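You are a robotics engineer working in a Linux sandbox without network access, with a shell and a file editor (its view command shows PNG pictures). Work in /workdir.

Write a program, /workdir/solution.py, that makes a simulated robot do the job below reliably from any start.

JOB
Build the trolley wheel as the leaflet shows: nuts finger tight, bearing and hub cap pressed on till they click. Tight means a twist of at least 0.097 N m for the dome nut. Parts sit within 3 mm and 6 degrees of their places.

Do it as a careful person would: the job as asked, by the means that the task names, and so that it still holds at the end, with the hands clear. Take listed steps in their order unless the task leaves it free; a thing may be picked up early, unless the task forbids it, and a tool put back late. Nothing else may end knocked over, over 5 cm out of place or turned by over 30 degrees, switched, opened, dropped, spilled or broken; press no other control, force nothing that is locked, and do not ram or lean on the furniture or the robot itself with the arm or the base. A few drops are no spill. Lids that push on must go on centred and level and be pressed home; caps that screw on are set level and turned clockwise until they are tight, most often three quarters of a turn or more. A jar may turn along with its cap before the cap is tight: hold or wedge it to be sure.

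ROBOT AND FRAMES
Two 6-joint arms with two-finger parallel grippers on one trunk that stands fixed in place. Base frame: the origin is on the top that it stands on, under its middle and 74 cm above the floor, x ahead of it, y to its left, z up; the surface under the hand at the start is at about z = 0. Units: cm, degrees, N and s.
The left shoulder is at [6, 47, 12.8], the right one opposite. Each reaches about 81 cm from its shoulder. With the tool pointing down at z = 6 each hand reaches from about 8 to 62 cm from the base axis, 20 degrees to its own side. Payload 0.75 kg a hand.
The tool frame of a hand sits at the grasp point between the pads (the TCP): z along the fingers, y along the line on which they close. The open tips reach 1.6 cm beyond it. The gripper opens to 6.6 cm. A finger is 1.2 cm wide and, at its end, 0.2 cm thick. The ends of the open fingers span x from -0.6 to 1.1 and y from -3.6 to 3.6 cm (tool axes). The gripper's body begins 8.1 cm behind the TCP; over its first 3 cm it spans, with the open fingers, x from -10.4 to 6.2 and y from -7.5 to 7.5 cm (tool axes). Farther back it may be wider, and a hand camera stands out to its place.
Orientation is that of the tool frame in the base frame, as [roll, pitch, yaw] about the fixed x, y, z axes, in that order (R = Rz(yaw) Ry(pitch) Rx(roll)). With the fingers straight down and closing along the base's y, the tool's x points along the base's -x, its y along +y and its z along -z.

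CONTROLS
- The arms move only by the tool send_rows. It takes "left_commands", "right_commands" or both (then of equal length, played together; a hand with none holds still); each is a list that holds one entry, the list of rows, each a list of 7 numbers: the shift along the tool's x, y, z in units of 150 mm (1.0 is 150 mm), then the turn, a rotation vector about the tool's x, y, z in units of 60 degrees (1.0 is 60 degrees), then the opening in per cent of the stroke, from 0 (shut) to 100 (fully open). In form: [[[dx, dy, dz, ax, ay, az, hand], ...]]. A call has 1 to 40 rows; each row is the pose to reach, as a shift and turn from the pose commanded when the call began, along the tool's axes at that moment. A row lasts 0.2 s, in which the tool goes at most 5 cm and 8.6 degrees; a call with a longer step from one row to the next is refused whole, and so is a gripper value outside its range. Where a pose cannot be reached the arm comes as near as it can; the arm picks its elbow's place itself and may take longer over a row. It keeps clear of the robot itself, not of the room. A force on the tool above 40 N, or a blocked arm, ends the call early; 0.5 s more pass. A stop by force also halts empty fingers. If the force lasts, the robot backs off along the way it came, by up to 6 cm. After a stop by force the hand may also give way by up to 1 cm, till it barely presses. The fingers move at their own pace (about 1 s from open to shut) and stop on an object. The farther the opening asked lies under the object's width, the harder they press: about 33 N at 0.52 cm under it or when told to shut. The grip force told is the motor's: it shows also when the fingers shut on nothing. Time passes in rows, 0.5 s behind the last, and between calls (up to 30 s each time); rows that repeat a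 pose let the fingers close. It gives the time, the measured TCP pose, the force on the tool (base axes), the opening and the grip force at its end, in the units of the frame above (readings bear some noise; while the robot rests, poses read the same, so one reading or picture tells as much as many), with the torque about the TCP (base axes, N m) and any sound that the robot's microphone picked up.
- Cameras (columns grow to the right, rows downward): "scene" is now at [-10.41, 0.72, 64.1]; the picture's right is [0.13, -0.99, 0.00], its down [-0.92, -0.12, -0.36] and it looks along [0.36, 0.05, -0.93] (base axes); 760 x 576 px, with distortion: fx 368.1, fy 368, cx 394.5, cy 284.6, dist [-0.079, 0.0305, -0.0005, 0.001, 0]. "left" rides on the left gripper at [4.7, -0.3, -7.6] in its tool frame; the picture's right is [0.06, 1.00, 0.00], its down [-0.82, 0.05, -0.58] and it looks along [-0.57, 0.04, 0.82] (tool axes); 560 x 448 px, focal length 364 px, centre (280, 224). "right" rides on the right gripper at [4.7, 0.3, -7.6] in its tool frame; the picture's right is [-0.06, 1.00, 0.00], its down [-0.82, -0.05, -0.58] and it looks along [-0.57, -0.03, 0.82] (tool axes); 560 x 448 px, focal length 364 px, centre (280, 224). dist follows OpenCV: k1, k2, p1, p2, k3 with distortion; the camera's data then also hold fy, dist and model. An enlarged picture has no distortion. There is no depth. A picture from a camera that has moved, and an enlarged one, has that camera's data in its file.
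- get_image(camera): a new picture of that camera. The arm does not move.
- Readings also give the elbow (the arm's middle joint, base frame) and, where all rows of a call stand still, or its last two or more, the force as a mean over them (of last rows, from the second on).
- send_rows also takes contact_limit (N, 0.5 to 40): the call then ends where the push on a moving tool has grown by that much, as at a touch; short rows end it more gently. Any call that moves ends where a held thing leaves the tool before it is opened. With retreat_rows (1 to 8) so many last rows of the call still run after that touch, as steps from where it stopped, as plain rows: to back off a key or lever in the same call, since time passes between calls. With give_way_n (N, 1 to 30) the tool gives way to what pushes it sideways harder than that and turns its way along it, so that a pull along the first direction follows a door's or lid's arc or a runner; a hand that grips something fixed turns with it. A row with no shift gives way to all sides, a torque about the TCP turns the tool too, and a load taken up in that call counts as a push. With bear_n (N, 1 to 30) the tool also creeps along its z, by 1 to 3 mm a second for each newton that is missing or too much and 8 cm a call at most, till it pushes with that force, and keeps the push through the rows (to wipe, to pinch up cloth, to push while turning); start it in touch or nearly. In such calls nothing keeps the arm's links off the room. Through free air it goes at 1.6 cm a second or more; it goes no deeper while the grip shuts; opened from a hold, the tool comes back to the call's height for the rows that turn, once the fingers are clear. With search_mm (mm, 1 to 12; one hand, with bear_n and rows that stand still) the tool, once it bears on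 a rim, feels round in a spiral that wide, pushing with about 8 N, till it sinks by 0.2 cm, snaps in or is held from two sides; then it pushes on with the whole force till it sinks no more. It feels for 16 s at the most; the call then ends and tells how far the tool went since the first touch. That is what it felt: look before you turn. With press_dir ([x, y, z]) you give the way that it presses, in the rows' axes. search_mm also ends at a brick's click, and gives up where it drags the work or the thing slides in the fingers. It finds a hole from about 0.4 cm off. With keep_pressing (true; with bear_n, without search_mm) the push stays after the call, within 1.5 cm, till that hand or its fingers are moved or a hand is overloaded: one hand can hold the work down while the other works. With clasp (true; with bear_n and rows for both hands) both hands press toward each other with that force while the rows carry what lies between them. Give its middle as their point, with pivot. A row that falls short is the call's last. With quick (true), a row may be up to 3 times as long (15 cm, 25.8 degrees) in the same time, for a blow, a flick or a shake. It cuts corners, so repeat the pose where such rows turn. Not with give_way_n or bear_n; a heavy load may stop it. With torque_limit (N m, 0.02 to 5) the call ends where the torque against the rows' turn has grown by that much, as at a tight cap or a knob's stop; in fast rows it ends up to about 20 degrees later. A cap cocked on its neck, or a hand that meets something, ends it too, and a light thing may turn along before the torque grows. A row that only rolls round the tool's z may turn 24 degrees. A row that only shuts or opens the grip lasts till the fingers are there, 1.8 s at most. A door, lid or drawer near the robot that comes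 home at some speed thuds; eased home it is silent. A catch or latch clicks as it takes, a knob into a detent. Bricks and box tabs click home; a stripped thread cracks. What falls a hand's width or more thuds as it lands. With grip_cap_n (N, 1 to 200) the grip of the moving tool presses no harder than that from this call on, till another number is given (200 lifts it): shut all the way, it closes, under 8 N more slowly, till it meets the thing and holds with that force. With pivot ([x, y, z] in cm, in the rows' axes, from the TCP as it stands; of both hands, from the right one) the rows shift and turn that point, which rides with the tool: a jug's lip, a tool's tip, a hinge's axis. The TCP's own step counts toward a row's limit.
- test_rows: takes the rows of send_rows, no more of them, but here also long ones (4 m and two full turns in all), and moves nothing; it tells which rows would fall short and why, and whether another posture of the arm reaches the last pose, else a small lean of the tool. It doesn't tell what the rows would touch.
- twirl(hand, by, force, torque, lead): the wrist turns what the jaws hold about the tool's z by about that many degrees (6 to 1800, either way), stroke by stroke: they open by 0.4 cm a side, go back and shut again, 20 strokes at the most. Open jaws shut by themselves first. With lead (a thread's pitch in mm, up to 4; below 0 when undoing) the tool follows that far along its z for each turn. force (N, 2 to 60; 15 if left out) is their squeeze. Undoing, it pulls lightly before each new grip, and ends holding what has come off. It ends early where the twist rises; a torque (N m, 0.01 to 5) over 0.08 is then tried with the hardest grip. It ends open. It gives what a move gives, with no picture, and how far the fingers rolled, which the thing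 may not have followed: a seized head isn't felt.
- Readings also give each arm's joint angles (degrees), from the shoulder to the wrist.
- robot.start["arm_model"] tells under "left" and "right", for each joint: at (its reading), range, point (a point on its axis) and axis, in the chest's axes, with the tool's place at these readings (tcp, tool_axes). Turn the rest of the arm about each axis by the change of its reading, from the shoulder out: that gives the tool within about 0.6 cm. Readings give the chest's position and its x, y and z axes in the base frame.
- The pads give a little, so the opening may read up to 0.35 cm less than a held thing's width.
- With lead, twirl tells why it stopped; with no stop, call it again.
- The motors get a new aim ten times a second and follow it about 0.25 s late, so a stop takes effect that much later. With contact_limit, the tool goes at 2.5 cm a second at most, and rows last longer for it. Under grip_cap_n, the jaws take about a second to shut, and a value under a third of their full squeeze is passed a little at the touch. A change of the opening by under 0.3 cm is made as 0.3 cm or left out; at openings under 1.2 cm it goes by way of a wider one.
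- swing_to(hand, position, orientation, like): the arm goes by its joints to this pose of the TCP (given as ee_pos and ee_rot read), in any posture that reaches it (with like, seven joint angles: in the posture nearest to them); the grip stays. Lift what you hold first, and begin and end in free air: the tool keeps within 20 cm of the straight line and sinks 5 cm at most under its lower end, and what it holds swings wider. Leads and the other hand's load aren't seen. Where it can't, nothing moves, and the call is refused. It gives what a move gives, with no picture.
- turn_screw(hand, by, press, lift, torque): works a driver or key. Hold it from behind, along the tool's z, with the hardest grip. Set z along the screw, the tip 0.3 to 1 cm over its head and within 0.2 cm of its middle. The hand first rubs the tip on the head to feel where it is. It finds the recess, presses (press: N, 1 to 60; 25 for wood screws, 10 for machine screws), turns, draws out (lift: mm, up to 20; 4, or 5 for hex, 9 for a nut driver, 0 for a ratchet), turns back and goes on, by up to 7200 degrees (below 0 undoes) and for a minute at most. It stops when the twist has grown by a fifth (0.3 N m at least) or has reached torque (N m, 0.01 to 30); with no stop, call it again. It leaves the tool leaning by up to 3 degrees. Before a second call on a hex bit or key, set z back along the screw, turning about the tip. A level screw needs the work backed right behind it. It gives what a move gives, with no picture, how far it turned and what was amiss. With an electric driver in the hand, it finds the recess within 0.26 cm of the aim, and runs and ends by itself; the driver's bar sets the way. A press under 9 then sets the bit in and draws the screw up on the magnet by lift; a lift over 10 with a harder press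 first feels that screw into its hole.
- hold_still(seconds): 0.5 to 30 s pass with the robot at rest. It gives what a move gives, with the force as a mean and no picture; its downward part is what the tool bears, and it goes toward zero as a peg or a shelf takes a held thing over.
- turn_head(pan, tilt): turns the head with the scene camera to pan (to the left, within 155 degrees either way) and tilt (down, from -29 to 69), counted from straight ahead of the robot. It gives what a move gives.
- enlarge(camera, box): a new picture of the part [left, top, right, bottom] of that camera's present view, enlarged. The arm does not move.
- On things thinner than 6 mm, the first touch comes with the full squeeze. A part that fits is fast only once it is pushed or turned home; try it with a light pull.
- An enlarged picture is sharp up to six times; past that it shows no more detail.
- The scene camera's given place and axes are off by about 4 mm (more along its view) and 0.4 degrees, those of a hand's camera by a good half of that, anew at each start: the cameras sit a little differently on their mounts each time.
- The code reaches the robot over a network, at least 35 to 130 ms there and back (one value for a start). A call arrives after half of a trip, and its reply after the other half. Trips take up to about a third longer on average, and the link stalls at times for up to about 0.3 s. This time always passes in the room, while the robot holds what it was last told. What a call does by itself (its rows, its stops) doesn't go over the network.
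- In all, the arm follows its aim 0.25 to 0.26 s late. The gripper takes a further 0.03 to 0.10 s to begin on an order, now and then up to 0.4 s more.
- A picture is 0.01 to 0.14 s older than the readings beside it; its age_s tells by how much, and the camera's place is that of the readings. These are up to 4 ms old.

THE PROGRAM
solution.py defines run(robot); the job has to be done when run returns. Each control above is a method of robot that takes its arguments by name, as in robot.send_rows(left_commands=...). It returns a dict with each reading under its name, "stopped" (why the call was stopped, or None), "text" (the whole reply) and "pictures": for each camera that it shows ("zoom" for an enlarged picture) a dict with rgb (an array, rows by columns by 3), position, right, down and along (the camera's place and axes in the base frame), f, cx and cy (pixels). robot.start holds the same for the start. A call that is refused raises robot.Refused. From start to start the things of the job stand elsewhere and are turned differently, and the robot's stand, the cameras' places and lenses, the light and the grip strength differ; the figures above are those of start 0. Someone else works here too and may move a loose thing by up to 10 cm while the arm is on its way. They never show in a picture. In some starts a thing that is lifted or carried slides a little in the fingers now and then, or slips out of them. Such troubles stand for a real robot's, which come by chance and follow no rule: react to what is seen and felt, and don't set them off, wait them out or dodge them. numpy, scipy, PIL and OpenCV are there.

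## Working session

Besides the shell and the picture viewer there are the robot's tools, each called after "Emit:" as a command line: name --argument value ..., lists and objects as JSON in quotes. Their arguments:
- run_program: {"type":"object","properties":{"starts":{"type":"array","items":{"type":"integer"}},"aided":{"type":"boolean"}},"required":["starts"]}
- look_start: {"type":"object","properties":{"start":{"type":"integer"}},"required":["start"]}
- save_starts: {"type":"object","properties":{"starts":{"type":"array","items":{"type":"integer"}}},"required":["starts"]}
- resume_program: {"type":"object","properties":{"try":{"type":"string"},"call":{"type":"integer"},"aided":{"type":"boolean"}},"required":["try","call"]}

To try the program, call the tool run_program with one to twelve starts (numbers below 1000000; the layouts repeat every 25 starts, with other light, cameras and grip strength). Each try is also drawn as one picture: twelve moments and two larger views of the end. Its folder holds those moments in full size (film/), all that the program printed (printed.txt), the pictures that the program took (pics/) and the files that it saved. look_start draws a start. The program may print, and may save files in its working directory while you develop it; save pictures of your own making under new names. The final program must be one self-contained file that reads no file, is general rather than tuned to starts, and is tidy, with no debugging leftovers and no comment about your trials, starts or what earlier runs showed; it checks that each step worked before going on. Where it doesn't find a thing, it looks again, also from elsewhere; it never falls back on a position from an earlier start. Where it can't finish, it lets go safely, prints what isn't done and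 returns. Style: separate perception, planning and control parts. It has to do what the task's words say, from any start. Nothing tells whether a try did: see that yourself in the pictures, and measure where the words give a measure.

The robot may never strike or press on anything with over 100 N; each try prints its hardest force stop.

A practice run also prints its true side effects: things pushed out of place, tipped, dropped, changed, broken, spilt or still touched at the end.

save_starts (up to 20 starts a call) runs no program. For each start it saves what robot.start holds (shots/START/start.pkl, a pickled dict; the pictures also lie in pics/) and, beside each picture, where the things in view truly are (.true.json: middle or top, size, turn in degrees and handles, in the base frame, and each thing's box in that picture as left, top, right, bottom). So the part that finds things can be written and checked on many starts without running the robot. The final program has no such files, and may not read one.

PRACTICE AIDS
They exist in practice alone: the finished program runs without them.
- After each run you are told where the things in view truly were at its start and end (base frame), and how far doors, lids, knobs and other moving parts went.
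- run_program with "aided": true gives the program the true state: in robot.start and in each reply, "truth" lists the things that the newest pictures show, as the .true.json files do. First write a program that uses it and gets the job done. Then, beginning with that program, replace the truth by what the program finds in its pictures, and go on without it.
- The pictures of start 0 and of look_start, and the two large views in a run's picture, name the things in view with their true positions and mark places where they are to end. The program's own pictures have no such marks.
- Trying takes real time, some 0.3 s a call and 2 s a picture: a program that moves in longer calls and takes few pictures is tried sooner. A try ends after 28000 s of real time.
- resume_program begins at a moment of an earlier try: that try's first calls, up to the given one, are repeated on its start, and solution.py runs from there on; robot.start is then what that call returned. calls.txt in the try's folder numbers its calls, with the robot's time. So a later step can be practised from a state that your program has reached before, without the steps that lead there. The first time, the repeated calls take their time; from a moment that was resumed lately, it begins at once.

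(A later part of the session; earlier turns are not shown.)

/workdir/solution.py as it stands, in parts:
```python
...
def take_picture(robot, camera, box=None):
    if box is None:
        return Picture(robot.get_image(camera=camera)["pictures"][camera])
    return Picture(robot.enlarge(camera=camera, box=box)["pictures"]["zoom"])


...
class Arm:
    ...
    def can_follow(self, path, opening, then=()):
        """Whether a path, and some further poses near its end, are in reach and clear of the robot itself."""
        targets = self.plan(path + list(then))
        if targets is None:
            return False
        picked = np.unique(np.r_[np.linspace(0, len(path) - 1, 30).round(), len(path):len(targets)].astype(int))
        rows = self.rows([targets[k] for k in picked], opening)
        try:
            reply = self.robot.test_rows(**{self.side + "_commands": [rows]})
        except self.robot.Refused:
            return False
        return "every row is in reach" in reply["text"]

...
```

```bash
cd /workdir && sed -n 1330,1735p solution.py
```

```text
    def __init__(self, robot):
        self.robot = robot
        self.arms = [Arm(robot, side) for side in ("left", "right")]
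        self.fixtures = MAST_POSTS + [(*arm.shoulder[:2], *post) for arm in self.arms for post in BASE_POSTS]
        self.loose = {TYRE: 1, OUTER: 1, CAP: 1, BEARING: 1, TUBE: 1, NUT: 4}
        self.spots = {kind: [] for kind in self.loose}
        self.block = []           # cylinders round the block that the tube has been taken off
        self.wheel = None
        self.witness = None       # the arm that has measured the wheel's pose
        self.stage = STUDDED      # what the wheel looks like by now
        self.nuts = {}            # stud -> whether the nut on it is tight
        self.moved = False        # whether the wheel has been moved since its nuts were counted
        self.just_set_on = False  # whether the part on the hub has been neither pressed home nor pulled at
        self.load = None
        self.astray = None        # the kind and last place of a part that may have come to lie on the wheel
        self.tried = []           # the poses chosen in this step, and in its failed attempts
        self.shunned = []

    # ---- room ----
    def arm_for(self, position):
        arm = min(self.arms, key=lambda arm: arm.reach(position))
        self.park(self.other(arm))
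        return arm

    def other(self, arm):
        return self.arms[1 - self.arms.index(arm)]

    def park(self, arm):
        home = pointing_down(arm.shoulder * [1, 1, 0] + [24, 0, 22], 0)
        if np.linalg.norm(difference(home, arm.tool)[:3]) > 3:
            if arm.plan(arm.route(home, 16)) is None:
                arm.move(pointing_down(arm.tool[:3, 3] + 2 * UP, facing_of(arm.tool)))
            arm.travel(home, 16)

    def obstacles(self, leaving=None):
        """Cylinders round all that stands on the table, but for the part at `leaving`."""
        things = [(kind, spot) for kind, spots in self.spots.items() for spot in spots]
        if self.wheel is not None:
            things.append((self.stage, self.wheel[:3, 3]))
        return self.fixtures + self.block + [post for kind, spot in things for post in kind.posts_at(spot, 0.4)
                                             if leaving is None or flat_distance(spot, leaving) > 1.5]

    def choose(self, arm, options, opening, height, rise=0.0, leaving=None):
        """The cheapest of the (cost, pose, ...) options that the hand can come down to from `rise` above,
        with some room to spare. A wrist that is twisted far or nearly straight costs more, as does a stretched arm."""
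        posts = self.obstacles(leaving)

        def cost(option):
            own_cost, tool = option[:2]
            twist = abs(wrap(facing_of(tool) - arm.bearing(tool[:3, 3])))
            failed = sum(np.abs(difference(tool, other) * [1, 1, 1, 8, 8, 8]).max() < 1.5 for other in self.shunned)
            awkward = twist / 90 + 100 * (twist > 165) + max(0.0, 20 - arm.chain.wrist_bend(tool)) / 4
            stretched = max(0.0, LEAST_SLACK + 1 - arm.chain.slack(raised(tool, rise))) / 2
            return own_cost + awkward + stretched + failed + crowding(tool, opening, posts)

        for option in sorted(options, key=cost)[:50]:
            goal = option[1]
            spare = [pose(0.6 * direction(angle) + z * UP) @ goal for z in (1.5, -0.3) for angle in (0, 90, 180, 270)]
            if arm.can_follow(arm.route(raised(goal, rise), height), opening, spare):
                self.tried.append(goal)
                return option[1:]
        raise Failure("the %s hand has no room there" % arm.side)

    def free_spots(self, arm, kind, near):
        """(cost, place) for the nearest places where a part can be set down with room round it."""
        posts = self.obstacles()
        places = [place for place in TABLE if 5 < place[0] < 31 and abs(place[1]) < 47 and 24 < arm.reach(place) < 48
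                  and flat_distance(place, MAST) > 21]
        costs = [flat_distance(place, near) / 10 + 2 * max(0.0, kind.posts[0][0] + 3.5 - clearance(place[None], posts))
                 for place in places]
        return [(costs[k], places[k]) for k in np.argsort(costs)[:60]]

    # ---- looking ----
    def view(self, arm, target, distance, twist=0.0, height=14.0, angle=20.0):
        """Takes an empty hand to where its camera has a good view of a point."""
        facing = arm.bearing(target) + twist
        views = [(abs(pitch) / 20 + abs(aside) / 45, arm.viewpoint(target, facing + aside, distance, pitch, angle))
                 for aside in range(-90, 91, 30) for pitch in (0, -15, 15, -30, 30, 45)]
        arm.travel(self.choose(arm, views, FULL_OPENING, height)[0], height, opening=FULL_OPENING)

    def lookouts(self):
        """Yields picture takers that overlook the table: the scene camera, then the hands from several places."""
        for arm in self.arms:
            self.park(arm)
        yield lambda box=None: take_picture(self.robot, "scene", box)
        for x, y in LOOKOUTS:
            for arm in self.arms:
                target = np.array([x, y * np.sign(arm.shoulder[1]), 0])
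                self.park(self.other(arm))
                try:
                    self.view(arm, target, 43, height=18)
                except Failure:
                    continue
                yield arm.look

    def take_stock(self, look, sought=None):
        """Adds the loose parts that a camera shows to those that are known. A tube that is sought may be lying."""
        wanted = {kind: count for kind, count in {**self.loose, LYING_TUBE: 2 * (sought is TUBE)}.items() if count}
        posts = self.fixtures + self.stage.posts_at(self.wheel[:3, 3], 0.0)
        for kind, spots in spot_parts(look, wanted, posts).items():
            known = self.spots[kind.stood_up]
            known += [new for new in spots if all(flat_distance(old, new) > max(2.5, kind.radius) for old in known)]

    def survey(self):
        for look in self.lookouts():
            self.take_stock(look)
            if all(len(self.spots[kind]) >= count for kind, count in self.loose.items()):
                return

    def wheel_picture(self, arm, point, radius):
        """A picture round a point, with the nuts on the wheel and the part in the hand masked."""
        picture = arm.look_at(point, radius)
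        for stud in self.nuts:
            picture.hide_part(NUT, self.wheel @ pose(STUD_PLACES[stud] + FLANGE_TOP * UP))
        if not self.loose[CAP]:
            picture.hide_part(CAP, raised(self.wheel, SEATS[CAP]))
        if self.load and self.load.arm is arm and not self.load.kind.large:
            picture.hide_part(self.load.kind, self.load.pose)
        return picture

    def sight(self, arm, kind, guess, spread, again=False):
        """Measures a standing part with the hand's camera, which also refines the arm's calibration.
        `again` says that the arm has just seen the same part from elsewhere."""
        radius = kind.radius if kind is TYRE else min(kind.radius, 6)
        picture = self.wheel_picture(arm, apply(guess, kind.height / 2 * UP), radius + spread)
        fit = locate(picture, kind, guess, spread, 6.0 if kind.large else 0.3)
        if fit is None:
            return None
        if kind in LOOKALIKES:
            other, margin = LOOKALIKES[kind]
            rival = locate(picture, other, fit.pose, 0.8, 2.0 if kind.large else 0.3)
            if rival and rival.share + margin > fit.share:
                return None
        flat = bool(kind.large and kind.symmetry)
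        level = min((0.0, kind.level), key=lambda level: abs(fit.pose[2, 3] - level) + 0.6 * abs(guess[2, 3] - level))
        depth_error = 0.003 if flat else 0.03 if kind.stood_up in (NUT, TUBE) else 0.008
        level_fits = arm.calibration.learn(arm.angles, fit.place, level, depth_error, flat, again)
        camera = arm.tool @ arm.calibration.mount()
        seen = camera @ fit.place
        if level_fits and not kind.large:
            top = along_rays(apply(seen, kind.height * UP), camera[:3, 3], level + kind.height)
            seen[:3, 3] = top - kind.height * UP
        return seen

    def sight_wheel(self, arm, spread=3.0, again=False):
        """Measures the wheel, where it was last or else anywhere in the hand's view."""
        before, seen = self.wheel, self.sight(arm, self.stage, self.wheel, spread, again)
        if seen is None:
            points = [point for _, point in marks_in(arm.look(), self.stage.mark)]
            for point in sorted(points, key=lambda point: flat_distance(point, before[:3, 3])):
                self.wheel = standing(point * [1, 1, 0], yaw_of(self.wheel))
                seen = self.sight(arm, self.stage, self.wheel, 3.0)
                if seen is not None:
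                    break
            else:
                raise WheelLost("the wheel is not where it was")
        place, yaw = upright(seen, self.stage.mark.height)[:3, 3], nearest_yaw(yaw_of(seen), yaw_of(before), 90)
        self.wheel, self.witness = standing(place, yaw), arm
        self.moved |= flat_distance(place, before[:3, 3]) > 4 or abs(yaw - yaw_of(before)) > 15

    def look_over_wheel(self, arm):
        self.park(self.other(arm))
        self.view(arm, apply(self.wheel, 3 * UP), 24)
        self.sight_wheel(arm)

    def find_wheel(self):
        """Looks for the wheel all over the table."""
        yaw, self.moved = 0.0 if self.wheel is None else yaw_of(self.wheel), True
        for look in self.lookouts():
            spots = spot_parts(look, {self.stage: 2}, self.fixtures)[self.stage]
            for spot in sorted(spots, key=lambda spot: abs(spot[1])):
                self.wheel = standing(spot, yaw)
                arm = self.arm_for(spot)
                try:
                    self.view(arm, spot + 3 * UP, 26, height=18)
                    return self.sight_wheel(arm, 4.0)
                except Failure:
                    continue
        raise Failure("the %s was not found" % self.stage.name)

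    def calibrate(self, arm):
        """Two views of the wheel from different sides tell how the arm's readings are off."""
        self.park(self.other(arm))
        for distance, twist in ((24, 0), (20, 45 * np.sign(arm.shoulder[1]))):
            self.view(arm, apply(self.wheel, 3 * UP), distance, twist, 18)
            self.sight_wheel(arm, again=twist != 0)

    def inspect_spots(self, kind):
        """Takes a close look at the places where a kind of part was seen, till one is there."""
        while self.spots[kind]:
            spot = max(self.spots[kind], key=lambda spot: np.hypot(spot[0], spot[1]))
            arm = self.arm_for(spot)
            self.spots[kind] = [other for other in self.spots[kind] if other is not spot]
            try:
                self.view(arm, spot + kind.height / 2 * UP, 17 + kind.radius)
            except Failure:
                continue
            for shape in SHAPES.get(kind, [kind]):
                part = self.sight(arm, shape, standing(spot * [1, 1, not shape.lies]), 4.0)
                if part is not None and flat_distance(part[:3, 3], self.wheel[:3, 3]) > STUDDED.radius:
                    self.spots[kind] = [part[:3, 3]] + (self.spots[kind] if self.loose[kind] > 1 else [])
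                    return arm, shape, upright(part)
        return None

    def find(self, kind):
        """Gives the arm that has just seen a loose part, the kind as which it stands or lies there, and its pose."""
        found, lookouts = self.inspect_spots(kind), self.lookouts()
        while found is None:
            look = next(lookouts, None)
            if look is None:
                raise Failure("no %s was found" % kind.name)
            self.take_stock(look, kind)
            found = self.inspect_spots(kind)
        return found

    # ---- handling ----
    def grasps(self, arm, kind, part):
        """(cost, pose, facing, pitch, side, short) for the ways to grip a part. Beside the robot's own body the
        hand may have to come down short of it."""
        facings = all_round = arm.bearing(part[:3, 3]) + np.arange(0, 360, 20)
        if kind.lies:
            facings = yaw_of(part) + np.array([0, 180])
        elif kind is NUT:
            facings = yaw_of(part) + np.arange(0, 360, 60)
        elif kind is STUDDED:
            facings = yaw_of(part) + np.arange(45, 360, 90)
        ways = [(3 * (pitch != 0) + abs(pitch) / 30, facing, pitch, 0)
                for facing in facings for pitch in ((0,) if kind.large else (0, -15, 15, -30, 30))]
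        if kind.lies:
            ways += [(-3, yaw_of(part) + turned, RIGHTING, 0) for turned in range(0, 360, kind.symmetry)]
        if kind is LYING_NUT:
            ways += [(4 + abs(pitch) / 30, facing + 90, pitch, 0) for facing in facings for pitch in (0, -15, 15)]
        if kind.stood_up in (NUT, BEARING, CAP) and clearance(part[None, :3, 3], self.fixtures) < 5:
            ways += [(6 - abs(pitch) / 30, facing, pitch, 1.5) for facing in all_round for pitch in (-35, -20, 20, 35)]
        side = int(np.sign(arm.shoulder[1])) if kind is TYRE else 0
        return [(cost, grasp_of(kind, part, facing, pitch, side, short), facing, pitch, side, short)
                for cost, facing, pitch, short in ways]

    def grab(self, arm, kind, part):
        """Grips a part that the arm has seen, and lifts it a little."""
        opening, rise = opening_for(kind), max(3.5, kind.height - kind.tips + 2)
        options = self.grasps(arm, kind, part)
        grasp, facing, pitch, side, short = self.choose(arm, options, opening, 11, rise, part[:3, 3])
        arm.travel(raised(grasp, rise), 11, opening=FULL_OPENING if kind.large else opening + 1.0)
        seen = self.sight(arm, kind, part, 1.0, again=True)
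        if seen is None or flat_distance(seen[:3, 3], part[:3, 3]) > 1.0:
            raise Failure("the %s is no longer where it was" % kind.name)
        if kind is not TYRE:
            yaw = nearest_yaw(yaw_of(seen), yaw_of(part), kind.symmetry)
            facing += yaw - yaw_of(part)
            part = standing(seen[:3, 3], yaw if kind.large or kind is LYING_NUT else facing)
        grasp = grasp_of(kind, part, facing, pitch, side, short)
        arm.grip(opening)
        arm.settle(raised(grasp, rise - 2.5) if kind.large else grasp, 0.1 if kind.large else 0.06, 1.0)
        if kind.large:
            arm.move(grasp, 0.5)
        elif short:
            arm.creep(grasp_of(kind, part, facing, pitch))
        held = inverse(arm.tool) @ part
        held[1, 3] = -side * TYRE_WALL
        arm.grip(0)
        if not arm.holds(kind.width):
            raise Failure("the fingers missed the %s" % kind.name)
        if kind is TUBE and part[2, 3] > TUBE.level / 2:
            self.block = [(*part[:2, 3], radius, -5.0, top) for radius, top in BLOCK_POSTS]
        if pitch == RIGHTING:
            kind, held = kind.stood_up, held @ pose([-kind.stood_up.height / 2, 0, kind.height / 2], turn_y(90))
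        self.load = Load(arm, kind, held)
        if kind is not STUDDED:
            spots = self.spots[kind.stood_up]
            spots[:] = [spot for spot in spots if flat_distance(spot, part[:3, 3]) > 1.5]
        if short:
            arm.back_off(4)
        else:
            arm.lift(1.0 if kind is STUDDED else 3.0, 0.5, free=False)
        return self.load

    def release(self, rise):
        arm, kind, self.load = self.load.arm, self.load.kind, None
        arm.grip(opening_for(kind) if kind.large else kind.width + 0.9)
        arm.lift(rise, free=False)

    def set_down(self, part, height):
        """Carries the load at a height to the pose `part` on the table, lowers it till it stands, and lets go."""
        arm, kind, tool = self.load.arm, self.load.kind, part @ inverse(self.load.held)
        arm.travel(raised(tool, 1.0 if kind is STUDDED else 1.0 + kind.height - kind.tips), height)
        arm.lower(raised(tool, -0.1), 12)
        self.release(kind.height - kind.tips + 2)

    def set_aside(self):
        """Sets the load down at a free place; a lying one so that it can be stood up from there. The hand
        goes across the arm's direction for a steep pitch, which would else straighten the wrist."""
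        arm, kind, tool = self.load.arm, self.load.kind, inverse(self.load.held)
        twists = (-120, -90, -60, 60, 90, 120) if kind.lies or tilt_of(tool) > RIGHTING else range(-60, 61, 30)
        posts, options = self.obstacles(), []
        for cost, spot in self.free_spots(arm, kind, self.load.pose[:3, 3]):
            for twist in twists:
                part = standing(spot, arm.bearing(spot) + twist - (0 if kind.lies else facing_of(tool)))
                next_grip = kind.lies * crowding(grasp_of(kind, part, yaw_of(part), RIGHTING), opening_for(kind), posts)
                options.append((cost + next_grip, part @ tool, part))
        _, part = self.choose(arm, options, opening_for(kind), carry_height(kind), 1.0)
        self.set_down(part, carry_height(kind))
        self.spots[kind.stood_up].append(part[:3, 3])

    def fetch(self, kind):
        """Picks up a part with the hand upright. One that lies or is hemmed in is first stood at a free place."""
        for _ in range(8):
            load = self.grab(*self.find(kind))
            if load.kind is kind and tilt_of(load.held) < 8:
                return load
            self.set_aside()
        raise Failure("the %s cannot be taken with the hand upright" % kind.name)

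    def find_fallen(self, arm, kind, point):
        """The pose of a part that has fallen near a point. None if it lies flat on the table or shows from no side."""
        for twist in (0, 100, -100):
            self.view(arm, point, 22 + 1.5 * kind.radius, twist, 18)
            part = locate_askew(arm.look_at(point, kind.radius + 8.0), kind, point, 8.0)
            if part is None:
                continue
            highest = part[2, 3] + kind.radius * np.linalg.norm(part[:2, 2])
            if highest > 1.2 or flat_distance(part[:3, 3], self.wheel[:3, 3]) < 5:
                return part
            self.spots[kind] = [part[:3, 3] * [1, 1, 0]]
            break
        return None

    def askew_grasps(self, kind, part, opening):
        """(cost, pose to come from, pose) for the ways to grip a leaning part clear of the boss and the studs.
        The hand leans along with a large part, and takes a small one by the ends of the line that it leans about."""
        posts = self.obstacles(self.wheel[:3, 3]) + [(*apply(self.wheel, place)[:2], radius + 1.5 * kind.large, 0, top)
                                                     for place, radius, top in WHEEL_POSTS]
        frame = part if kind.large else raised(upright(part, kind.height / 2), -0.6 * np.linalg.norm(part[:2, 2]))
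        grasps = [(abs(pitch) / 5, frame @ grasp_of(kind, np.eye(4), facing, pitch, side))
                  for facing in range(0, 360, 15) for pitch in ((0, -20, 20) if kind.large else (0,))
                  for side in ((-1, 1) if kind is TYRE else (0,))]
        return [(cost + tilt_of(grasp) / 8 + 20 * abs(grasp[:3, 1] @ part[:3, 2]) + 2 * crowding(grasp, opening, posts),
                 grasp @ pose(-5 * UP), grasp) for cost, grasp in grasps]

    def retrieve(self, kind, near):
        """Picks up a part that has come to lie on the wheel or to lean on something, and sets it aside."""
        point = np.r_[(near if kind.large else self.wheel[:3, 3])[:2], self.stage.mark.height]
        arm, opening = self.arm_for(point), opening_for(kind) if kind.large else kind.width + 0.6
        part = self.find_fallen(arm, kind, point)
        if part is None:
            return
        above, grasp = self.choose(arm, self.askew_grasps(kind, part, opening), FULL_OPENING, 18, 0, self.wheel[:3, 3])
        arm.travel(above, 18, opening=FULL_OPENING)
        seen = locate_askew(arm.look_at(part[:3, 3], kind.radius + 1.0), kind, part[:3, 3], 1.0)
        if seen is not None:
            grasp, part = (pose((seen - part)[:3, 3]) @ each for each in (grasp, part))
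        arm.grip(opening)
        arm.settle(grasp @ pose((kind.tips - kind.height - 0.5) * UP), 0.1, 1.0, 3)
        arm.lower(grasp, 8)
        if arm.tool[2, 3] - grasp[2, 3] < kind.height - kind.tips:
            arm.grip(0)
        if not arm.holds(kind.width):
            raise Failure("the fingers missed the %s" % kind.name)
        self.load = Load(arm, kind, inverse(arm.tool) @ part)
        arm.lift(3.0, 0.5, free=False)
        self.set_aside()

    def miss_load(self):
        """Gives up a load that has left the fingers. One lost over its seat on the hub is sought there first."""
        kind, place, self.load = self.load.kind, self.load.pose[:3, 3], None
        if kind in SEATS and flat_distance(place, self.wheel[:3, 3]) < 3:
            self.loose[kind] = 0
        else:
            self.astray = kind, place

    def clear_hands(self):
        """Sets down what is still held and parks the hands."""
        reply = self.robot.hold_still(seconds=0.5)
        for arm in self.arms:
            arm.read(reply)
        if self.load and not self.load.arm.holds(self.load.kind.width):
            self.miss_load()
        for arm in self.arms:
            if self.load is None or self.load.arm is not arm:
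                arm.grip(min(FULL_OPENING, arm.width + 0.8))
            if arm.tool[2, 3] < 13:
                arm.back_off(4)
        if self.load:
            self.park(self.other(self.load.arm))
            if self.load.kind is STUDDED:
                self.set_down(self.wheel, 0.0)
            else:
                self.set_aside()
        for arm in self.arms:
            self.park(arm)


# ======================================================================================
# Planning: the steps of the leaflet
# ======================================================================================
PITCH = 0.125                                  # of the studs' thread
THREAD_START = 5.87                            # where a nut's underside rests before it is turned
RUN_PRESS, TIGHT_PRESS = 6.0, 12.0             # keep the hand on the nut, and the wheel from turning along
FIRST_TURN, TIGHT_STEP = 30.0, 12.0
OFF_STUD = 0.27                                # a nut that shows this far from the stud's axis is not on it
IDLE_TWIST, TIGHT_TWIST = 0.05, 0.145          # N m: the wrist's own friction, and what a tight nut adds to it
FINGERS_PLAY = 0.065                           # their opening may change by this much on the same thing
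NUT_OPENING = 2.0
FINGERTIPS = np.array([PAD, 0, TIP])
HUB_FACINGS = [(0, facing) for facing in range(45, 360, 90)]
PRESS_OPENINGS = {TUBE: 0.9, BEARING: 1.5, CAP: 2.2}
```

```bash
cd /workdir && grep -n "hold_still" solution.py; cat runs/078_start414/pics/104_left.json | head -c 700; echo; for s in 406 411 414 417 420 421 424; do echo "== $s"; f=runs/078_start$s/calls.txt; for n in $(grep -n hold_still $f | cut -d: -f1 | head -n -1); do sed -n "$((n-22)),$((n+16))p" $f | awk '{printf "%s:%s:%s ", $1,$2,$4} END{print ""}' | sed 's/send_rows/S/g; s/test_rows/t/g; s/enlarge/ZOOM/g; s/get_image/IMG/g'; done; done
```

```text
1067:            self.read(self.robot.hold_still(seconds=0.5))
1702:        reply = self.robot.hold_still(seconds=0.5)
{"position": [11.08, 30.61, 27.82], "right": [0.9466, 0.3218, -0.0173], "down": [0.268, -0.7564, 0.5966], "along": [0.1789, -0.5694, -0.8023], "f": 363.5, "cx": 280.0, "cy": 224.0, "age_s": 0.041}
== 406
374:568.0:S 375:569.6:S 376:570.8:S 377:572.3:S 378:573.5:S 379:575.1:S 380:575.2:IMG 381:575.4:ZOOM 382:576.7:S 383:578.3:S 384:579.5:S 385:581.3:S 386:582.5:S 387:584.0:S 388:584.1:IMG 389:584.3:ZOOM 390:586.2:S 391:587.8:S 392:587.9:IMG 393:588.1:ZOOM 394:590.4:S 395:592.6:S 396:593.7:hold_still 397:594.6:S 398:596.0:S 399:597.0:swing_to 400:597.1:t 401:600.5:S 402:601.5:S 403:602.4:S 404:603.4:S 405:604.6:S 406:605.8:S 407:606.8:S 408:607.8:S 409:608.8:S 410:610.0:S 411:611.8:S 412:616.4:S 
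== 411
637:972.6:t 638:974.8:S 639:974.9:ZOOM 640:975.8:ZOOM 641:976.1:t 642:979.6:S 643:979.7:ZOOM 644:980.0:t 645:981.4:S 646:981.5:ZOOM 647:982.9:S 648:984.3:S 649:985.8:S 650:987.0:S 651:988.8:S 652:990.0:S 653:991.8:S 654:993.2:S 655:995.5:S 656:995.6:t 657:999.9:S 658:1000.0:ZOOM 659:1001.3:hold_still 660:1002.3:S 661:1002.5:t 662:1007.0:S 663:1008.0:S 664:1009.0:S 665:1010.1:S 666:1011.1:S 667:1012.1:S 668:1014.2:S 669:1015.8:S 670:1020.5:S 671:1021.3:S 672:1021.4:t 673:1025.7:S 674:1025.8:ZOOM 675:1026.1:t 
== 414
36:48.7:ZOOM 37:48.7:ZOOM 38:48.8:ZOOM 39:48.9:ZOOM 40:49.0:ZOOM 41:49.0:ZOOM 42:49.1:ZOOM 43:49.2:ZOOM 44:56.5:t 45:61.0:S 46:63.2:S 47:63.3:ZOOM 48:64.7:t 49:66.9:S 50:66.9:ZOOM 51:69.0:S 52:70.2:S 53:71.5:S 54:72.8:S 55:74.5:S 56:76.9:S 57:78.7:S 58:79.7:hold_still 59:81.7:S 60:83.1:S 61:84.0:S 62:84.8:swing_to 63:89.4:S 64:92.0:S 65:92.1:t 66:96.7:S 67:99.0:S 68:99.1:ZOOM 69:100.5:t 70:102.4:S 71:102.5:ZOOM 72:104.5:S 73:105.7:S 74:107.1:S 
390:544.8:S 391:546.0:S 392:550.1:S 393:551.3:S 394:552.5:S 395:556.4:S 396:557.6:S 397:561.8:S 398:562.9:S 399:564.1:S 400:568.0:S 401:569.2:S 402:573.4:S 403:574.5:S 404:575.7:S 405:579.6:S 406:580.8:S 407:584.9:S 408:586.1:S 409:587.2:S 410:591.2:S 411:592.6:S 412:593.6:hold_still 413:594.6:S 414:595.7:S 415:597.1:S 416:597.9:swing_to 417:602.5:S 418:607.1:S 419:611.7:S 420:611.8:t 421:616.4:S 422:618.7:S 423:618.8:ZOOM 424:619.5:ZOOM 425:619.8:t 426:623.8:S 427:623.8:ZOOM 428:626.2:S 
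== 417
79:111.1:t 80:113.0:S 81:113.1:IMG 82:114.8:S 83:115.9:S 84:117.4:S 85:118.8:S 86:120.3:S 87:122.6:S 88:122.8:t 89:127.5:S 90:128.6:S 91:128.7:ZOOM 92:129.5:t 93:133.0:S 94:133.1:ZOOM 95:135.2:S 96:136.8:S 97:137.0:ZOOM 98:139.6:S 99:141.9:S 100:158.8:S 101:159.9:hold_still 102:160.9:S 103:162.4:S 104:167.1:S 105:168.6:S 106:169.6:swing_to 107:169.8:t 108:173.8:S 109:174.9:S 110:175.9:S 111:177.0:S 112:178.1:S 113:179.1:S 114:180.2:S 115:182.3:S 116:184.1:S 117:188.4:S 
== 420
40:44.3:ZOOM 41:44.3:ZOOM 42:44.4:ZOOM 43:44.5:ZOOM 44:49.7:t 45:54.1:S 46:54.1:IMG 47:54.3:t 48:56.5:S 49:56.5:IMG 50:57.6:S 51:58.6:S 52:60.0:S 53:61.8:S 54:63.4:S 55:65.6:S 56:65.8:t 57:70.5:S 58:71.7:S 59:71.7:ZOOM 60:73.0:t 61:75.6:S 62:76.6:hold_still 63:77.8:S 64:78.7:S 65:82.5:S 66:87.1:S 67:88.3:S 68:88.4:t 69:93.0:S 70:93.0:IMG 71:100.0:S 72:100.1:t 73:104.7:S 74:106.0:S 75:106.1:ZOOM 76:111.8:S 77:112.8:S 78:112.8:t 
== 421
66:82.5:ZOOM 67:83.8:S 68:85.5:S 69:85.6:ZOOM 70:86.9:S 71:88.7:S 72:88.7:ZOOM 73:92.4:S 74:93.6:S 75:96.0:S 76:100.6:S 77:102.3:S 78:102.4:t 79:103.6:S 80:103.6:ZOOM 81:104.4:ZOOM 82:104.6:t 83:107.0:S 84:107.0:ZOOM 85:108.0:t 86:109.7:S 87:109.8:IMG 88:111.2:hold_still 89:112.2:S 90:113.2:S 91:114.5:S 92:115.3:swing_to 93:119.7:S 94:119.8:t 95:123.2:S 96:123.2:ZOOM 97:127.5:S 98:127.6:IMG 99:127.7:ZOOM 100:127.8:ZOOM 101:127.8:ZOOM 102:127.9:ZOOM 103:127.9:ZOOM 104:128.0:ZOOM 
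== 424
30:44.0:ZOOM 31:44.1:ZOOM 32:44.1:ZOOM 33:44.2:ZOOM 34:44.2:ZOOM 35:44.3:ZOOM 36:44.4:ZOOM 37:44.4:ZOOM 38:44.5:ZOOM 39:44.5:ZOOM 40:44.6:ZOOM 41:44.7:ZOOM 42:44.7:ZOOM 43:45.0:ZOOM 44:45.1:ZOOM 45:50.6:t 46:55.2:S 47:58.1:S 48:58.2:IMG 49:58.4:t 50:61.0:S 51:61.0:IMG 52:62.2:hold_still 53:63.2:S 54:64.5:S 55:65.5:S 56:66.2:swing_to 57:69.4:S 58:69.5:t 59:74.2:S 60:77.2:S 61:77.2:IMG 62:82.0:S 63:85.1:S 64:85.1:IMG 65:85.2:ZOOM 66:85.2:ZOOM 67:85.3:ZOOM 68:85.4:ZOOM 
```

```bash
cd /workdir && sed -n 1830,2204p solution.py
```

```text
        arm, kind, eye = load.arm, load.kind, self.other(load.arm)
        self.watch(eye)
        self.sight_wheel(eye)
        goal = self.wheel[:3, 3] + hover * UP
        yaws = yaw_of(self.wheel) + offset + np.arange(0, 360, 90)
        options = [(0, standing(goal + 2 * UP, yaw) @ inverse(load.held)) for yaw in yaws]
        tool, = self.choose(arm, options, 0, carry_height(kind), leaving=goal)
        arm.travel(tool, carry_height(kind))
        expected, spread = load.pose, 3.0
        for _ in range(5):
            fit = locate(eye.look_at(apply(expected, 2.5 * UP), kind.radius + spread), kind, expected, spread, 8.0)
            if fit is None or not arm.holds(kind.width):
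                raise Failure("the %s does not show in the hand" % kind.name)
            expected, spread = standing(goal, nearest_yaw(yaw_of(self.wheel), yaw_of(fit.pose), kind.symmetry)), 1.0
            miss = difference(expected, fit.pose)
            tool = pose(load.pose[:3, 3] + miss[:3], turn(miss[3:]) @ load.pose[:3, :3]) @ inverse(load.held)
            if np.linalg.norm(miss[:2]) < tolerance and abs(miss[2]) < 0.4 and np.linalg.norm(miss[3:]) < tolerance / 4:
                break
            arm.settle(tool, tolerance, 1.0, 3)
        return tool

    def seating_of(self, kind, eye):
        """A large part's pose in the wheel's frame, as seen by the hand that has measured the wheel from there."""
        fit = locate(eye.look_at(apply(self.wheel, 2.5 * UP), kind.radius + 1.0), kind, self.wheel, 1.0, 8.0)
        return None if fit is None else inverse(self.wheel) @ fit.pose

    def press_down(self, spot):
        """Bears down with the shut fingertips on a `spot` in the wheel's frame."""
        arm = self.arm_for(apply(self.wheel, spot))
        self.look_over_wheel(arm)
        point = apply(self.wheel, spot)
        facings = arm.bearing(point) + np.arange(-90, 91, 30)
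        options = [(0, pointing_down(point, facing) @ pose(-FINGERTIPS)) for facing in facings]
        tool, = self.choose(arm, options, 0, 12, 1.5, self.wheel[:3, 3])
        arm.travel(raised(tool, 1.5), 12, opening=0)
        arm.move(tool, 0.4, free=False)
        for force in (8, 12, 16, 16, 16):
            arm.bear(tool, force)
        arm.bear(tool)
        arm.lift(5.0, free=False)
        self.park(arm)

    def lay_tyre(self):
        load = self.fetch(TYRE)
        arm = load.arm
        seat = raised(self.carry_watched(6.0, 45 - heading(inverse(load.held)[:3, 3]), 0.15), -5.55)
        arm.move(seat, 0.4, free=False)
        if arm.tool[2, 3] - seat[2, 3] > 1.5:
            raise Failure("the tyre does not go down over the studded half")
        self.stage, self.loose[TYRE] = TYRED, 0
        self.release(7.0)

    def fit_tyre(self):
        if self.loose[TYRE]:
            self.lay_tyre()
        for _ in range(3):
            eye = self.witness
            self.park(self.other(eye))
            self.watch(eye)
            self.sight_wheel(eye)
            tyre = self.seating_of(TYRE, eye)
            if sits_right(tyre, 0.6, 0.6):
                return
            if tyre is None or np.linalg.norm(tyre[:2, 3]) > 1.5:
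                break
            self.press_down(apply(tyre, TYRE_WALL * direction(heading(-tyre[:3, 2])) + TYRE.height * UP))
        self.stage, self.loose[TYRE], self.astray = STUDDED, 1, (TYRE, self.wheel[:3, 3])
        raise Failure("the tyre does not sit right")

    def fit_outer_half(self):
        arm = self.fetch(OUTER).arm
        seat = raised(self.carry_watched(STUD_TOP + 0.5, 0, 0.06), RIM_FACE - STUD_TOP - 0.5)
        for height in (2.6, 1.0, 0.0):
            arm.move(raised(seat, height), 0.25, free=False)
            if arm.tool[2, 3] - seat[2, 3] > height + 0.25:
                arm.seek(6, 0.3)
                break
        if arm.tool[2, 3] - seat[2, 3] > 0.6:
            raise Failure("the outer half does not go down over the studs")
        self.load = None
        arm.grip(OUTER.width + 1.0)
        arm.back_off(4)
        self.park(arm)
        if not sits_right(self.seating_of(JOINED, self.other(arm)), 1.2, 0.45):
            self.astray = OUTER, self.wheel[:3, 3]
            raise Failure("the outer half does not sit right")
        self.stage, self.loose[OUTER], self.witness = JOINED, 0, arm

    # ---- the small parts, guided by the carrying hand's camera ----
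    def check_load(self):
        """Measures how a small part sits in the fingers. One that has slid far has to be gripped anew."""
        load = self.load
        if load is None:
            return
        arm, expected = load.arm, load.arm.tool @ load.gripped
        fit = locate_held(arm.look_at(apply(expected, load.kind.height / 2 * UP), 2.6), load.kind, expected)
        if fit is None or not arm.holds(load.kind.width):
            raise Failure("the %s does not show in the fingers" % load.kind.name)
        load.held = inverse(arm.tool) @ fit.pose
        slide, allowed = difference(load.held, load.gripped), 0.25 if load.kind is NUT else 0.45
        if np.linalg.norm(slide[:3]) > allowed or np.linalg.norm(slide[3:]) > np.radians(4):
            raise Failure("the %s has slid in the fingers" % load.kind.name)

    def measure_wheel_closely(self, arm):
        """Refines the wheel's pose from what shows of it beside the fingers."""
        picture = self.wheel_picture(arm, apply(self.wheel, FLANGE_TOP * UP), 7)
        fit = refine(picture, JOINED, self.wheel)
        if fit is None:
            raise WheelLost("the wheel does not show beside the fingers")
        self.wheel = upright(fit.pose, STUD_TOP)

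    def hover(self, arm, spot, facings, tolerance, point=None, opening=0):
        """Brings the load's underside, or else a `point` of the tool, to a `spot` in the wheel's frame. `facings`
        are (cost, facing), also in the wheel's frame. Gives the tool's pose."""

        def tool_for(facing):
            return self.wheel @ pointing_down(spot, facing) @ pose(-(self.load.held[:3, 3] if point is None else point))

        options = [(cost, tool_for(facing), facing) for cost, facing in facings]
        height = options[0][1][2, 3] - spot[2] + CARRY
        _, facing = self.choose(arm, options, max(opening, 2.0), height, 0, self.wheel[:3, 3])
        view = arm.viewpoint(apply(self.wheel, FLANGE_TOP * UP), yaw_of(self.wheel) + facing, 20, angle=18)
        arm.travel(raised(view, max(0.0, height - view[2, 3])), height, opening=opening)
        self.check_load()
        self.sight_wheel(arm)
        if self.moved:
            raise Failure("the wheel has been moved")
        arm.travel(raised(tool_for(facing), 1.5), 0)
        for allowed in tolerance + 0.015 * np.arange(7):
            arm.settle(tool_for(facing), 0.7 * allowed, 1.2, 3)
            self.measure_wheel_closely(arm)
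            self.check_load()
            miss = difference(tool_for(facing), arm.tool)
            if np.linalg.norm(miss[:2]) < allowed:
                return tool_for(facing)
        raise Failure("the %s hand does not come to rest over the wheel" % arm.side)

    def find_on_wheel(self, kind, seat, most):
        """The pose, from its `seat` in the wheel's frame, of a small part that stands up to `most` over it.
        None if it shows there from no side."""
        arm, middle = self.witness, seat + (TOPS[kind][1] + most / 2) * UP
        self.park(self.other(arm))
        for twist in (0, 60, -60):
            self.view(arm, apply(self.wheel, middle), 17, twist, 12, 30)
            self.sight_wheel(arm)
            part = locate_over_seat(arm.look_at(apply(self.wheel, middle), 2.5), kind, self.wheel @ pose(seat), most)
            if part is not None:
                return inverse(self.wheel @ pose(seat)) @ part
        return None

    def nut_height(self, stud):
        """How far the nut on a stud stands over the flange; None if there is none."""
        nut = self.find_on_wheel(NUT, STUD_PLACES[stud] + FLANGE_TOP * UP, 0.8)
        return None if nut is None else nut[2, 3]

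    def count_nuts(self):
        """Finds which studs carry a nut, if the wheel has been moved, and so maybe turned, before all are tight."""
        if self.moved and self.nuts and sum(self.nuts.values()) < len(STUD_PLACES):
            studs = [stud for stud in range(len(STUD_PLACES)) if self.nut_height(stud) is not None]
            if len(studs) > len(self.nuts):
                raise Failure("the nuts on the wheel cannot be made out")
            self.nuts = dict.fromkeys(studs, all(self.nuts.values()))
            self.loose[NUT] = len(STUD_PLACES) - len(studs)
        self.moved = False

    def roll_window(self, arm):
        """The range of the hand's roll, in degrees, over which it can turn where it is."""
        ends = []
        for way in (-1, 1):
            for end in way * np.arange(152, -150, -30):
                path = [arm.tool @ pose(rotation=turn_z(angle)) for angle in np.linspace(0, end - arm.rolled, 30)]
                if crowding(path[-1], 0, MAST_POSTS) < 1.5 and arm.can_follow(path, arm.opening):
                    break
            ends.append(float(end))
        if ends[1] - ends[0] < 120:
            raise Failure("the hand has no room to turn the nut")
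        return ends

    def regrip(self, arm, anchor, low, height):
        """Opens, turns back by as many flats as there is room for, and shuts on a nut that stands `height` over
        the flange."""
        arm.bear(anchor)
        arm.grip(NUT_OPENING)
        arm.roll(anchor, -60 * ((arm.rolled - low + 2) // 60), 20)
        for _ in range(3):
            miss = arm.tool[2, 3] - TIP - (self.wheel[2, 3] + FLANGE_TOP + height + 0.35)
            if abs(miss) < 0.17:
                break
            arm.settle(raised(arm.over(anchor), -miss), 0.06, 0.8, 2)
        arm.grip(0)
        if not arm.holds(NUT.width):
            raise Failure("the nut is not between the fingers")

    def run_down(self, arm, anchor, window, height):
        """Turns a nut down by `height`, stroke by stroke."""
        while height > 0.005:
            if window[1] - arm.rolled < 30:
                self.regrip(arm, anchor, window[0], height)
            stroke = min(window[1] - arm.rolled, 360 * height / PITCH)
            arm.roll(anchor, stroke, 20, RUN_PRESS)
            height -= PITCH * stroke / 360

    def tighten(self, arm, anchor, window, most):
        """Turns a nut on in short steps, by `most` degrees at most, till the twist has grown and its corners
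        start to prise the fingers apart. One of these signs alone has to be lasting or beyond doubt.
        Gives the greatest twist that the nut has taken."""
        turned, strained, prised, twists = 0.0, 0, False, [IDLE_TWIST] * 3
        while turned < most:
            tips = arm.tool[2, 3] - TIP - self.wheel[2, 3] - FLANGE_TOP
            if turned == 0 or window[1] - arm.rolled < TIGHT_STEP or tips < 0.03 and not (strained or prised):
                self.regrip(arm, anchor, window[0], 0.0)
                narrowest = arm.width
            step = TIGHT_STEP / 2 if strained or prised else TIGHT_STEP
            twists.append(arm.roll(anchor, step, 6, TIGHT_PRESS))
            strained = strained + 1 if twists[-1] > np.median(twists) + TIGHT_TWIST else 0
            prised = abs(arm.width - narrowest) > 0.015
            if strained and prised or strained == 3 or arm.width > narrowest + FINGERS_PLAY:
                return max(twists) - np.median(twists)
            turned, narrowest = turned + step, min(narrowest, arm.width)
        raise Failure("the nut does not get tight")

    def start_nut(self, stud, facings):
        """Sets a nut on a stud and gives it a first small turn. Gives the arm, the tool's pose on the stud's axis
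        and the nut's way to go. If that fails, the nut is turned back first, for it may have caught the thread."""
        arm, turned = self.fetch(NUT).arm, 0.0
        try:
            tool = raised(self.hover(arm, STUD_PLACES[stud] + (THREAD_START + 0.6) * UP, facings, 0.07), -0.7)
            arm.move(tool, 0.15, free=False)
            tool, turned = tool @ pose(self.load.held[:3, 3] * [1, 1, 0]), np.clip(168 - arm.rolled, 1, FIRST_TURN)
            arm.roll(tool, turned, 10, RUN_PRESS)
            self.measure_wheel_closely(arm)
            self.check_load()
            if flat_distance(self.load.pose[:3, 3], apply(self.wheel, STUD_PLACES[stud])) > OFF_STUD:
                raise Failure("the nut has not gone onto its stud")
        except Failure:
            for back, rise in ((turned + 10, 0.0), (35, 2.5)):
                arm.move(raised(arm.tool, rise) @ pose(rotation=turn_z(max(-back, -168 - arm.rolled))), free=False)
            raise
        self.load, self.nuts[stud] = None, False
        self.loose[NUT] -= 1
        return arm, tool, THREAD_START - FLANGE_TOP - PITCH * turned / 360

    def resume_nut(self, stud, facings):
        """Takes hold of a nut that is on a stud already. Gives the same as start_nut."""
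        arm, height = self.witness, self.nut_height(stud)
        if height is None:
            del self.nuts[stud]
            self.loose[NUT] += 1
            raise Failure("the nut has come off its stud")
        spot = STUD_PLACES[stud] + (FLANGE_TOP + max(height, 0) + NUT.tips + 1.8) * UP
        tool = raised(self.hover(arm, spot, facings, 0.1, TIP * UP, NUT_OPENING), -1.75)
        arm.move(tool, 0.3, free=False)
        arm.grip(0)
        if not arm.holds(NUT.width):
            raise Failure("the nut is not between the fingers")
        return arm, tool, height - 0.15

    def fit_nut(self):
        """Tightens a nut that is not yet tight, or else puts on the next one, crosswise."""
        if not self.nuts:
            self.look_over_wheel(self.witness)
        self.count_nuts()
        stud = min((stud for stud in (0, 2, 1, 3) if not self.nuts.get(stud)), key=lambda stud: stud not in self.nuts)
        facings = [(abs(aside) / 90, 90 * stud + aside) for aside in range(-180, 180, 15)]
        resumed = stud in self.nuts
        arm, tool, height = (self.resume_nut if resumed else self.start_nut)(stud, facings)
        window = self.roll_window(arm)
        self.run_down(arm, tool, window, height)
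        twist = self.tighten(arm, tool, window, 900 if resumed else 300)
        arm.bear(tool)
        arm.grip(NUT_OPENING)
        arm.lift(3.0, free=False)
        height = self.nut_height(stud)
        if height is None or height > 0.25:
            raise Failure("the nut is not down on the flange")
        self.nuts[stud] = True
        print("Dome nut %d is tightened with about %.2f N m." % (sum(self.nuts.values()), twist))

    def press_home(self, kind, part):
        """Presses a part on the hub down with both fingertips, ever harder till it clicks. Of a cocked one, a
        finger meets the high side first."""
        arm, top = self.witness, SEATS[kind] + part[2, 3] + kind.height
        spot = max(top + np.linalg.norm(part[:2, 2]), BOSS_TOP) + 0.4
        facings = [(abs(direction(facing) @ part[:3, 2]) * 20, facing) for _, facing in HUB_FACINGS]
        tool = self.hover(arm, spot * UP, facings, 0.12, FINGERTIPS, PRESS_OPENINGS[kind])
        arm.lift(top - spot - 0.1, 0.3, free=False)
        force, most = 6.0, 24.0 if kind is TUBE else 50.0
        while force < most and (kind is TUBE or not self.clicked()):
            before = arm.tool[2, 3]
            reply = arm.bear(tool, force)
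            force += 10 if reply["stopped"] else 1 if before - arm.tool[2, 3] > 0.15 else 4
        arm.bear(tool)
        arm.lift(3.0, free=False)

    def find_on_hub(self, kind):
        part = self.find_on_wheel(kind, SEATS[kind] * UP, 2.5 if kind is TUBE else 1.2)
        if part is None:
            self.loose[kind], self.astray = 1, (kind, self.wheel[:3, 3])
            raise Failure("the %s is not on the hub" % kind.name)
        return part

    def insert_tube(self):
        arm = self.fetch(TUBE).arm
        tool = self.hover(arm, (POCKET_FLOOR + 0.35) * UP, HUB_FACINGS, 0.07)
        for depth in (1.0, POCKET_FLOOR + 0.35 + TUBE.tips - BOSS_TOP - 0.25):
            arm.move(raised(tool, -depth), 0.2, free=False)
            if arm.tool[2, 3] - tool[2, 3] + depth > 0.35:
                arm.seek(5, 0.3)
                break
        if arm.tool[2, 3] - tool[2, 3] > -1.0:
            raise Failure("the spacer tube does not go into the hub")
        self.load, self.loose[TUBE] = None, 0
        arm.grip(TUBE.width + 0.9)
        arm.back_off(3)

    def fit_tube(self):
        self.count_nuts()
        if self.loose[TUBE]:
            self.insert_tube()
        tube = self.find_on_hub(TUBE)
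        if tube[2, 3] > 0.3:
            self.press_home(TUBE, tube)
            if self.find_on_hub(TUBE)[2, 3] > 0.4:
                raise Failure("the spacer tube is not down in the hub")

    def set_on_hub(self, kind):
        """Sets the bearing or the cap on the hub and starts it in with a light push."""
        for arm in self.arms:
            arm.clicked = False
        arm, self.just_set_on = self.fetch(kind).arm, True
        tool = self.hover(arm, (BOSS_TOP + 0.3) * UP, HUB_FACINGS, 0.12 if kind is CAP else 0.07)
        arm.move(raised(tool, -0.6), 0.15, free=False)
        for force in (4, 8):
            arm.bear(tool, force)
        arm.bear(tool)
        self.loose[kind] = 0
        self.release(3.0)

    def take_bearing_off(self, part):
        """Lifts a cocked bearing off the hub, by the ends of the line that it has tipped about."""
        arm, facings = self.witness, [(0, heading(part[:3, 2]) + way) for way in (0, 180)]
        tool = raised(self.hover(arm, (BOSS_TOP + 1.3) * UP, facings, 0.1, FINGERTIPS, BEARING.width + 0.45), -1.35)
        arm.move(tool, 0.3, free=False)
        arm.bear(tool)
        arm.grip(0)
        if not arm.holds(BEARING.width):
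            raise Failure("the fingers missed the bearing")
        self.load = Load(arm, BEARING, inverse(arm.tool) @ self.wheel @ raised(part, SEATS[BEARING]))
        self.loose[BEARING] = 1
        arm.lift(3.0, 0.5, free=False)

    def clicked(self):
        return any(arm.clicked for arm in self.arms)

    def fit_pressed(self, kind):
        self.count_nuts()
        if self.loose[kind]:
            self.set_on_hub(kind)
        part = self.find_on_hub(kind)
        lies_loose, self.just_set_on = self.just_set_on, False
        if kind is BEARING and lies_loose and tilt_of(part) > 8:
            self.take_bearing_off(part)
            raise Failure("the bearing lay cocked on the hub")
        for _ in range(2):
            if part[2, 3] > 0.2 or not self.clicked():
                self.press_home(kind, part)
                part = self.find_on_hub(kind)
        if part[2, 3] > 0.2 or tilt_of(part) > 4:
            raise Failure("the %s is not down on its seat" % kind.name)
        if not self.clicked():
            print("The %s is down on its seat, but no click was heard." % kind.name)


def run(robot):
    Builder(robot).build()
```

```bash
cd /workdir && cat > dev/retry_sheet.py <<'E'
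import glob, os
from PIL import Image, ImageDraw
rows=[]
for s in (406,411,414,417,420,421,424):
    d=f'runs/078_start{s}'
    calls=[l.split() for l in open(d+'/calls.txt')]
    pc=[c for c in calls if c[3] in('enlarge','get_image')]
    pics=sorted((p for p in glob.glob(d+'/pics/*.png') if not os.path.basename(p).startswith('000')), key=lambda p:int(os.path.basename(p).split('_')[0]))
    print(s,len(pc),len(pics))
    for h in [c for c in calls if c[3]=='hold_still'][:-1]:
        k=sum(int(c[0])<int(h[0]) for c in pc)
        rows.append([(f'{s} retry@{h[1]} pic@{pc[j][1]} {os.path.basename(pics[j])}',pics[j]) for j in range(k-2,k+3) if j<len(pics)])
W=380;H=320
for n,part in enumerate((rows[:4],rows[4:])):
    im=Image.new('RGB',(5*W,len(part)*H))
    dr=ImageDraw.Draw(im)
    for r,row in enumerate(part):
        for c,(t,p) in enumerate(row):
            i=Image.open(p).convert('RGB'); i.thumbnail((W-4,H-16)); im.paste(i,(c*W,r*H+14)); dr.text((c*W+2,r*H+1),t,fill='yellow')
    im.save(f'dev/retry_sheet{n}.png')
E
python3 dev/retry_sheet.py
```

```text
406 139 139
411 125 125
414 146 146
417 140 140
420 129 129
421 144 144
424 146 146
```

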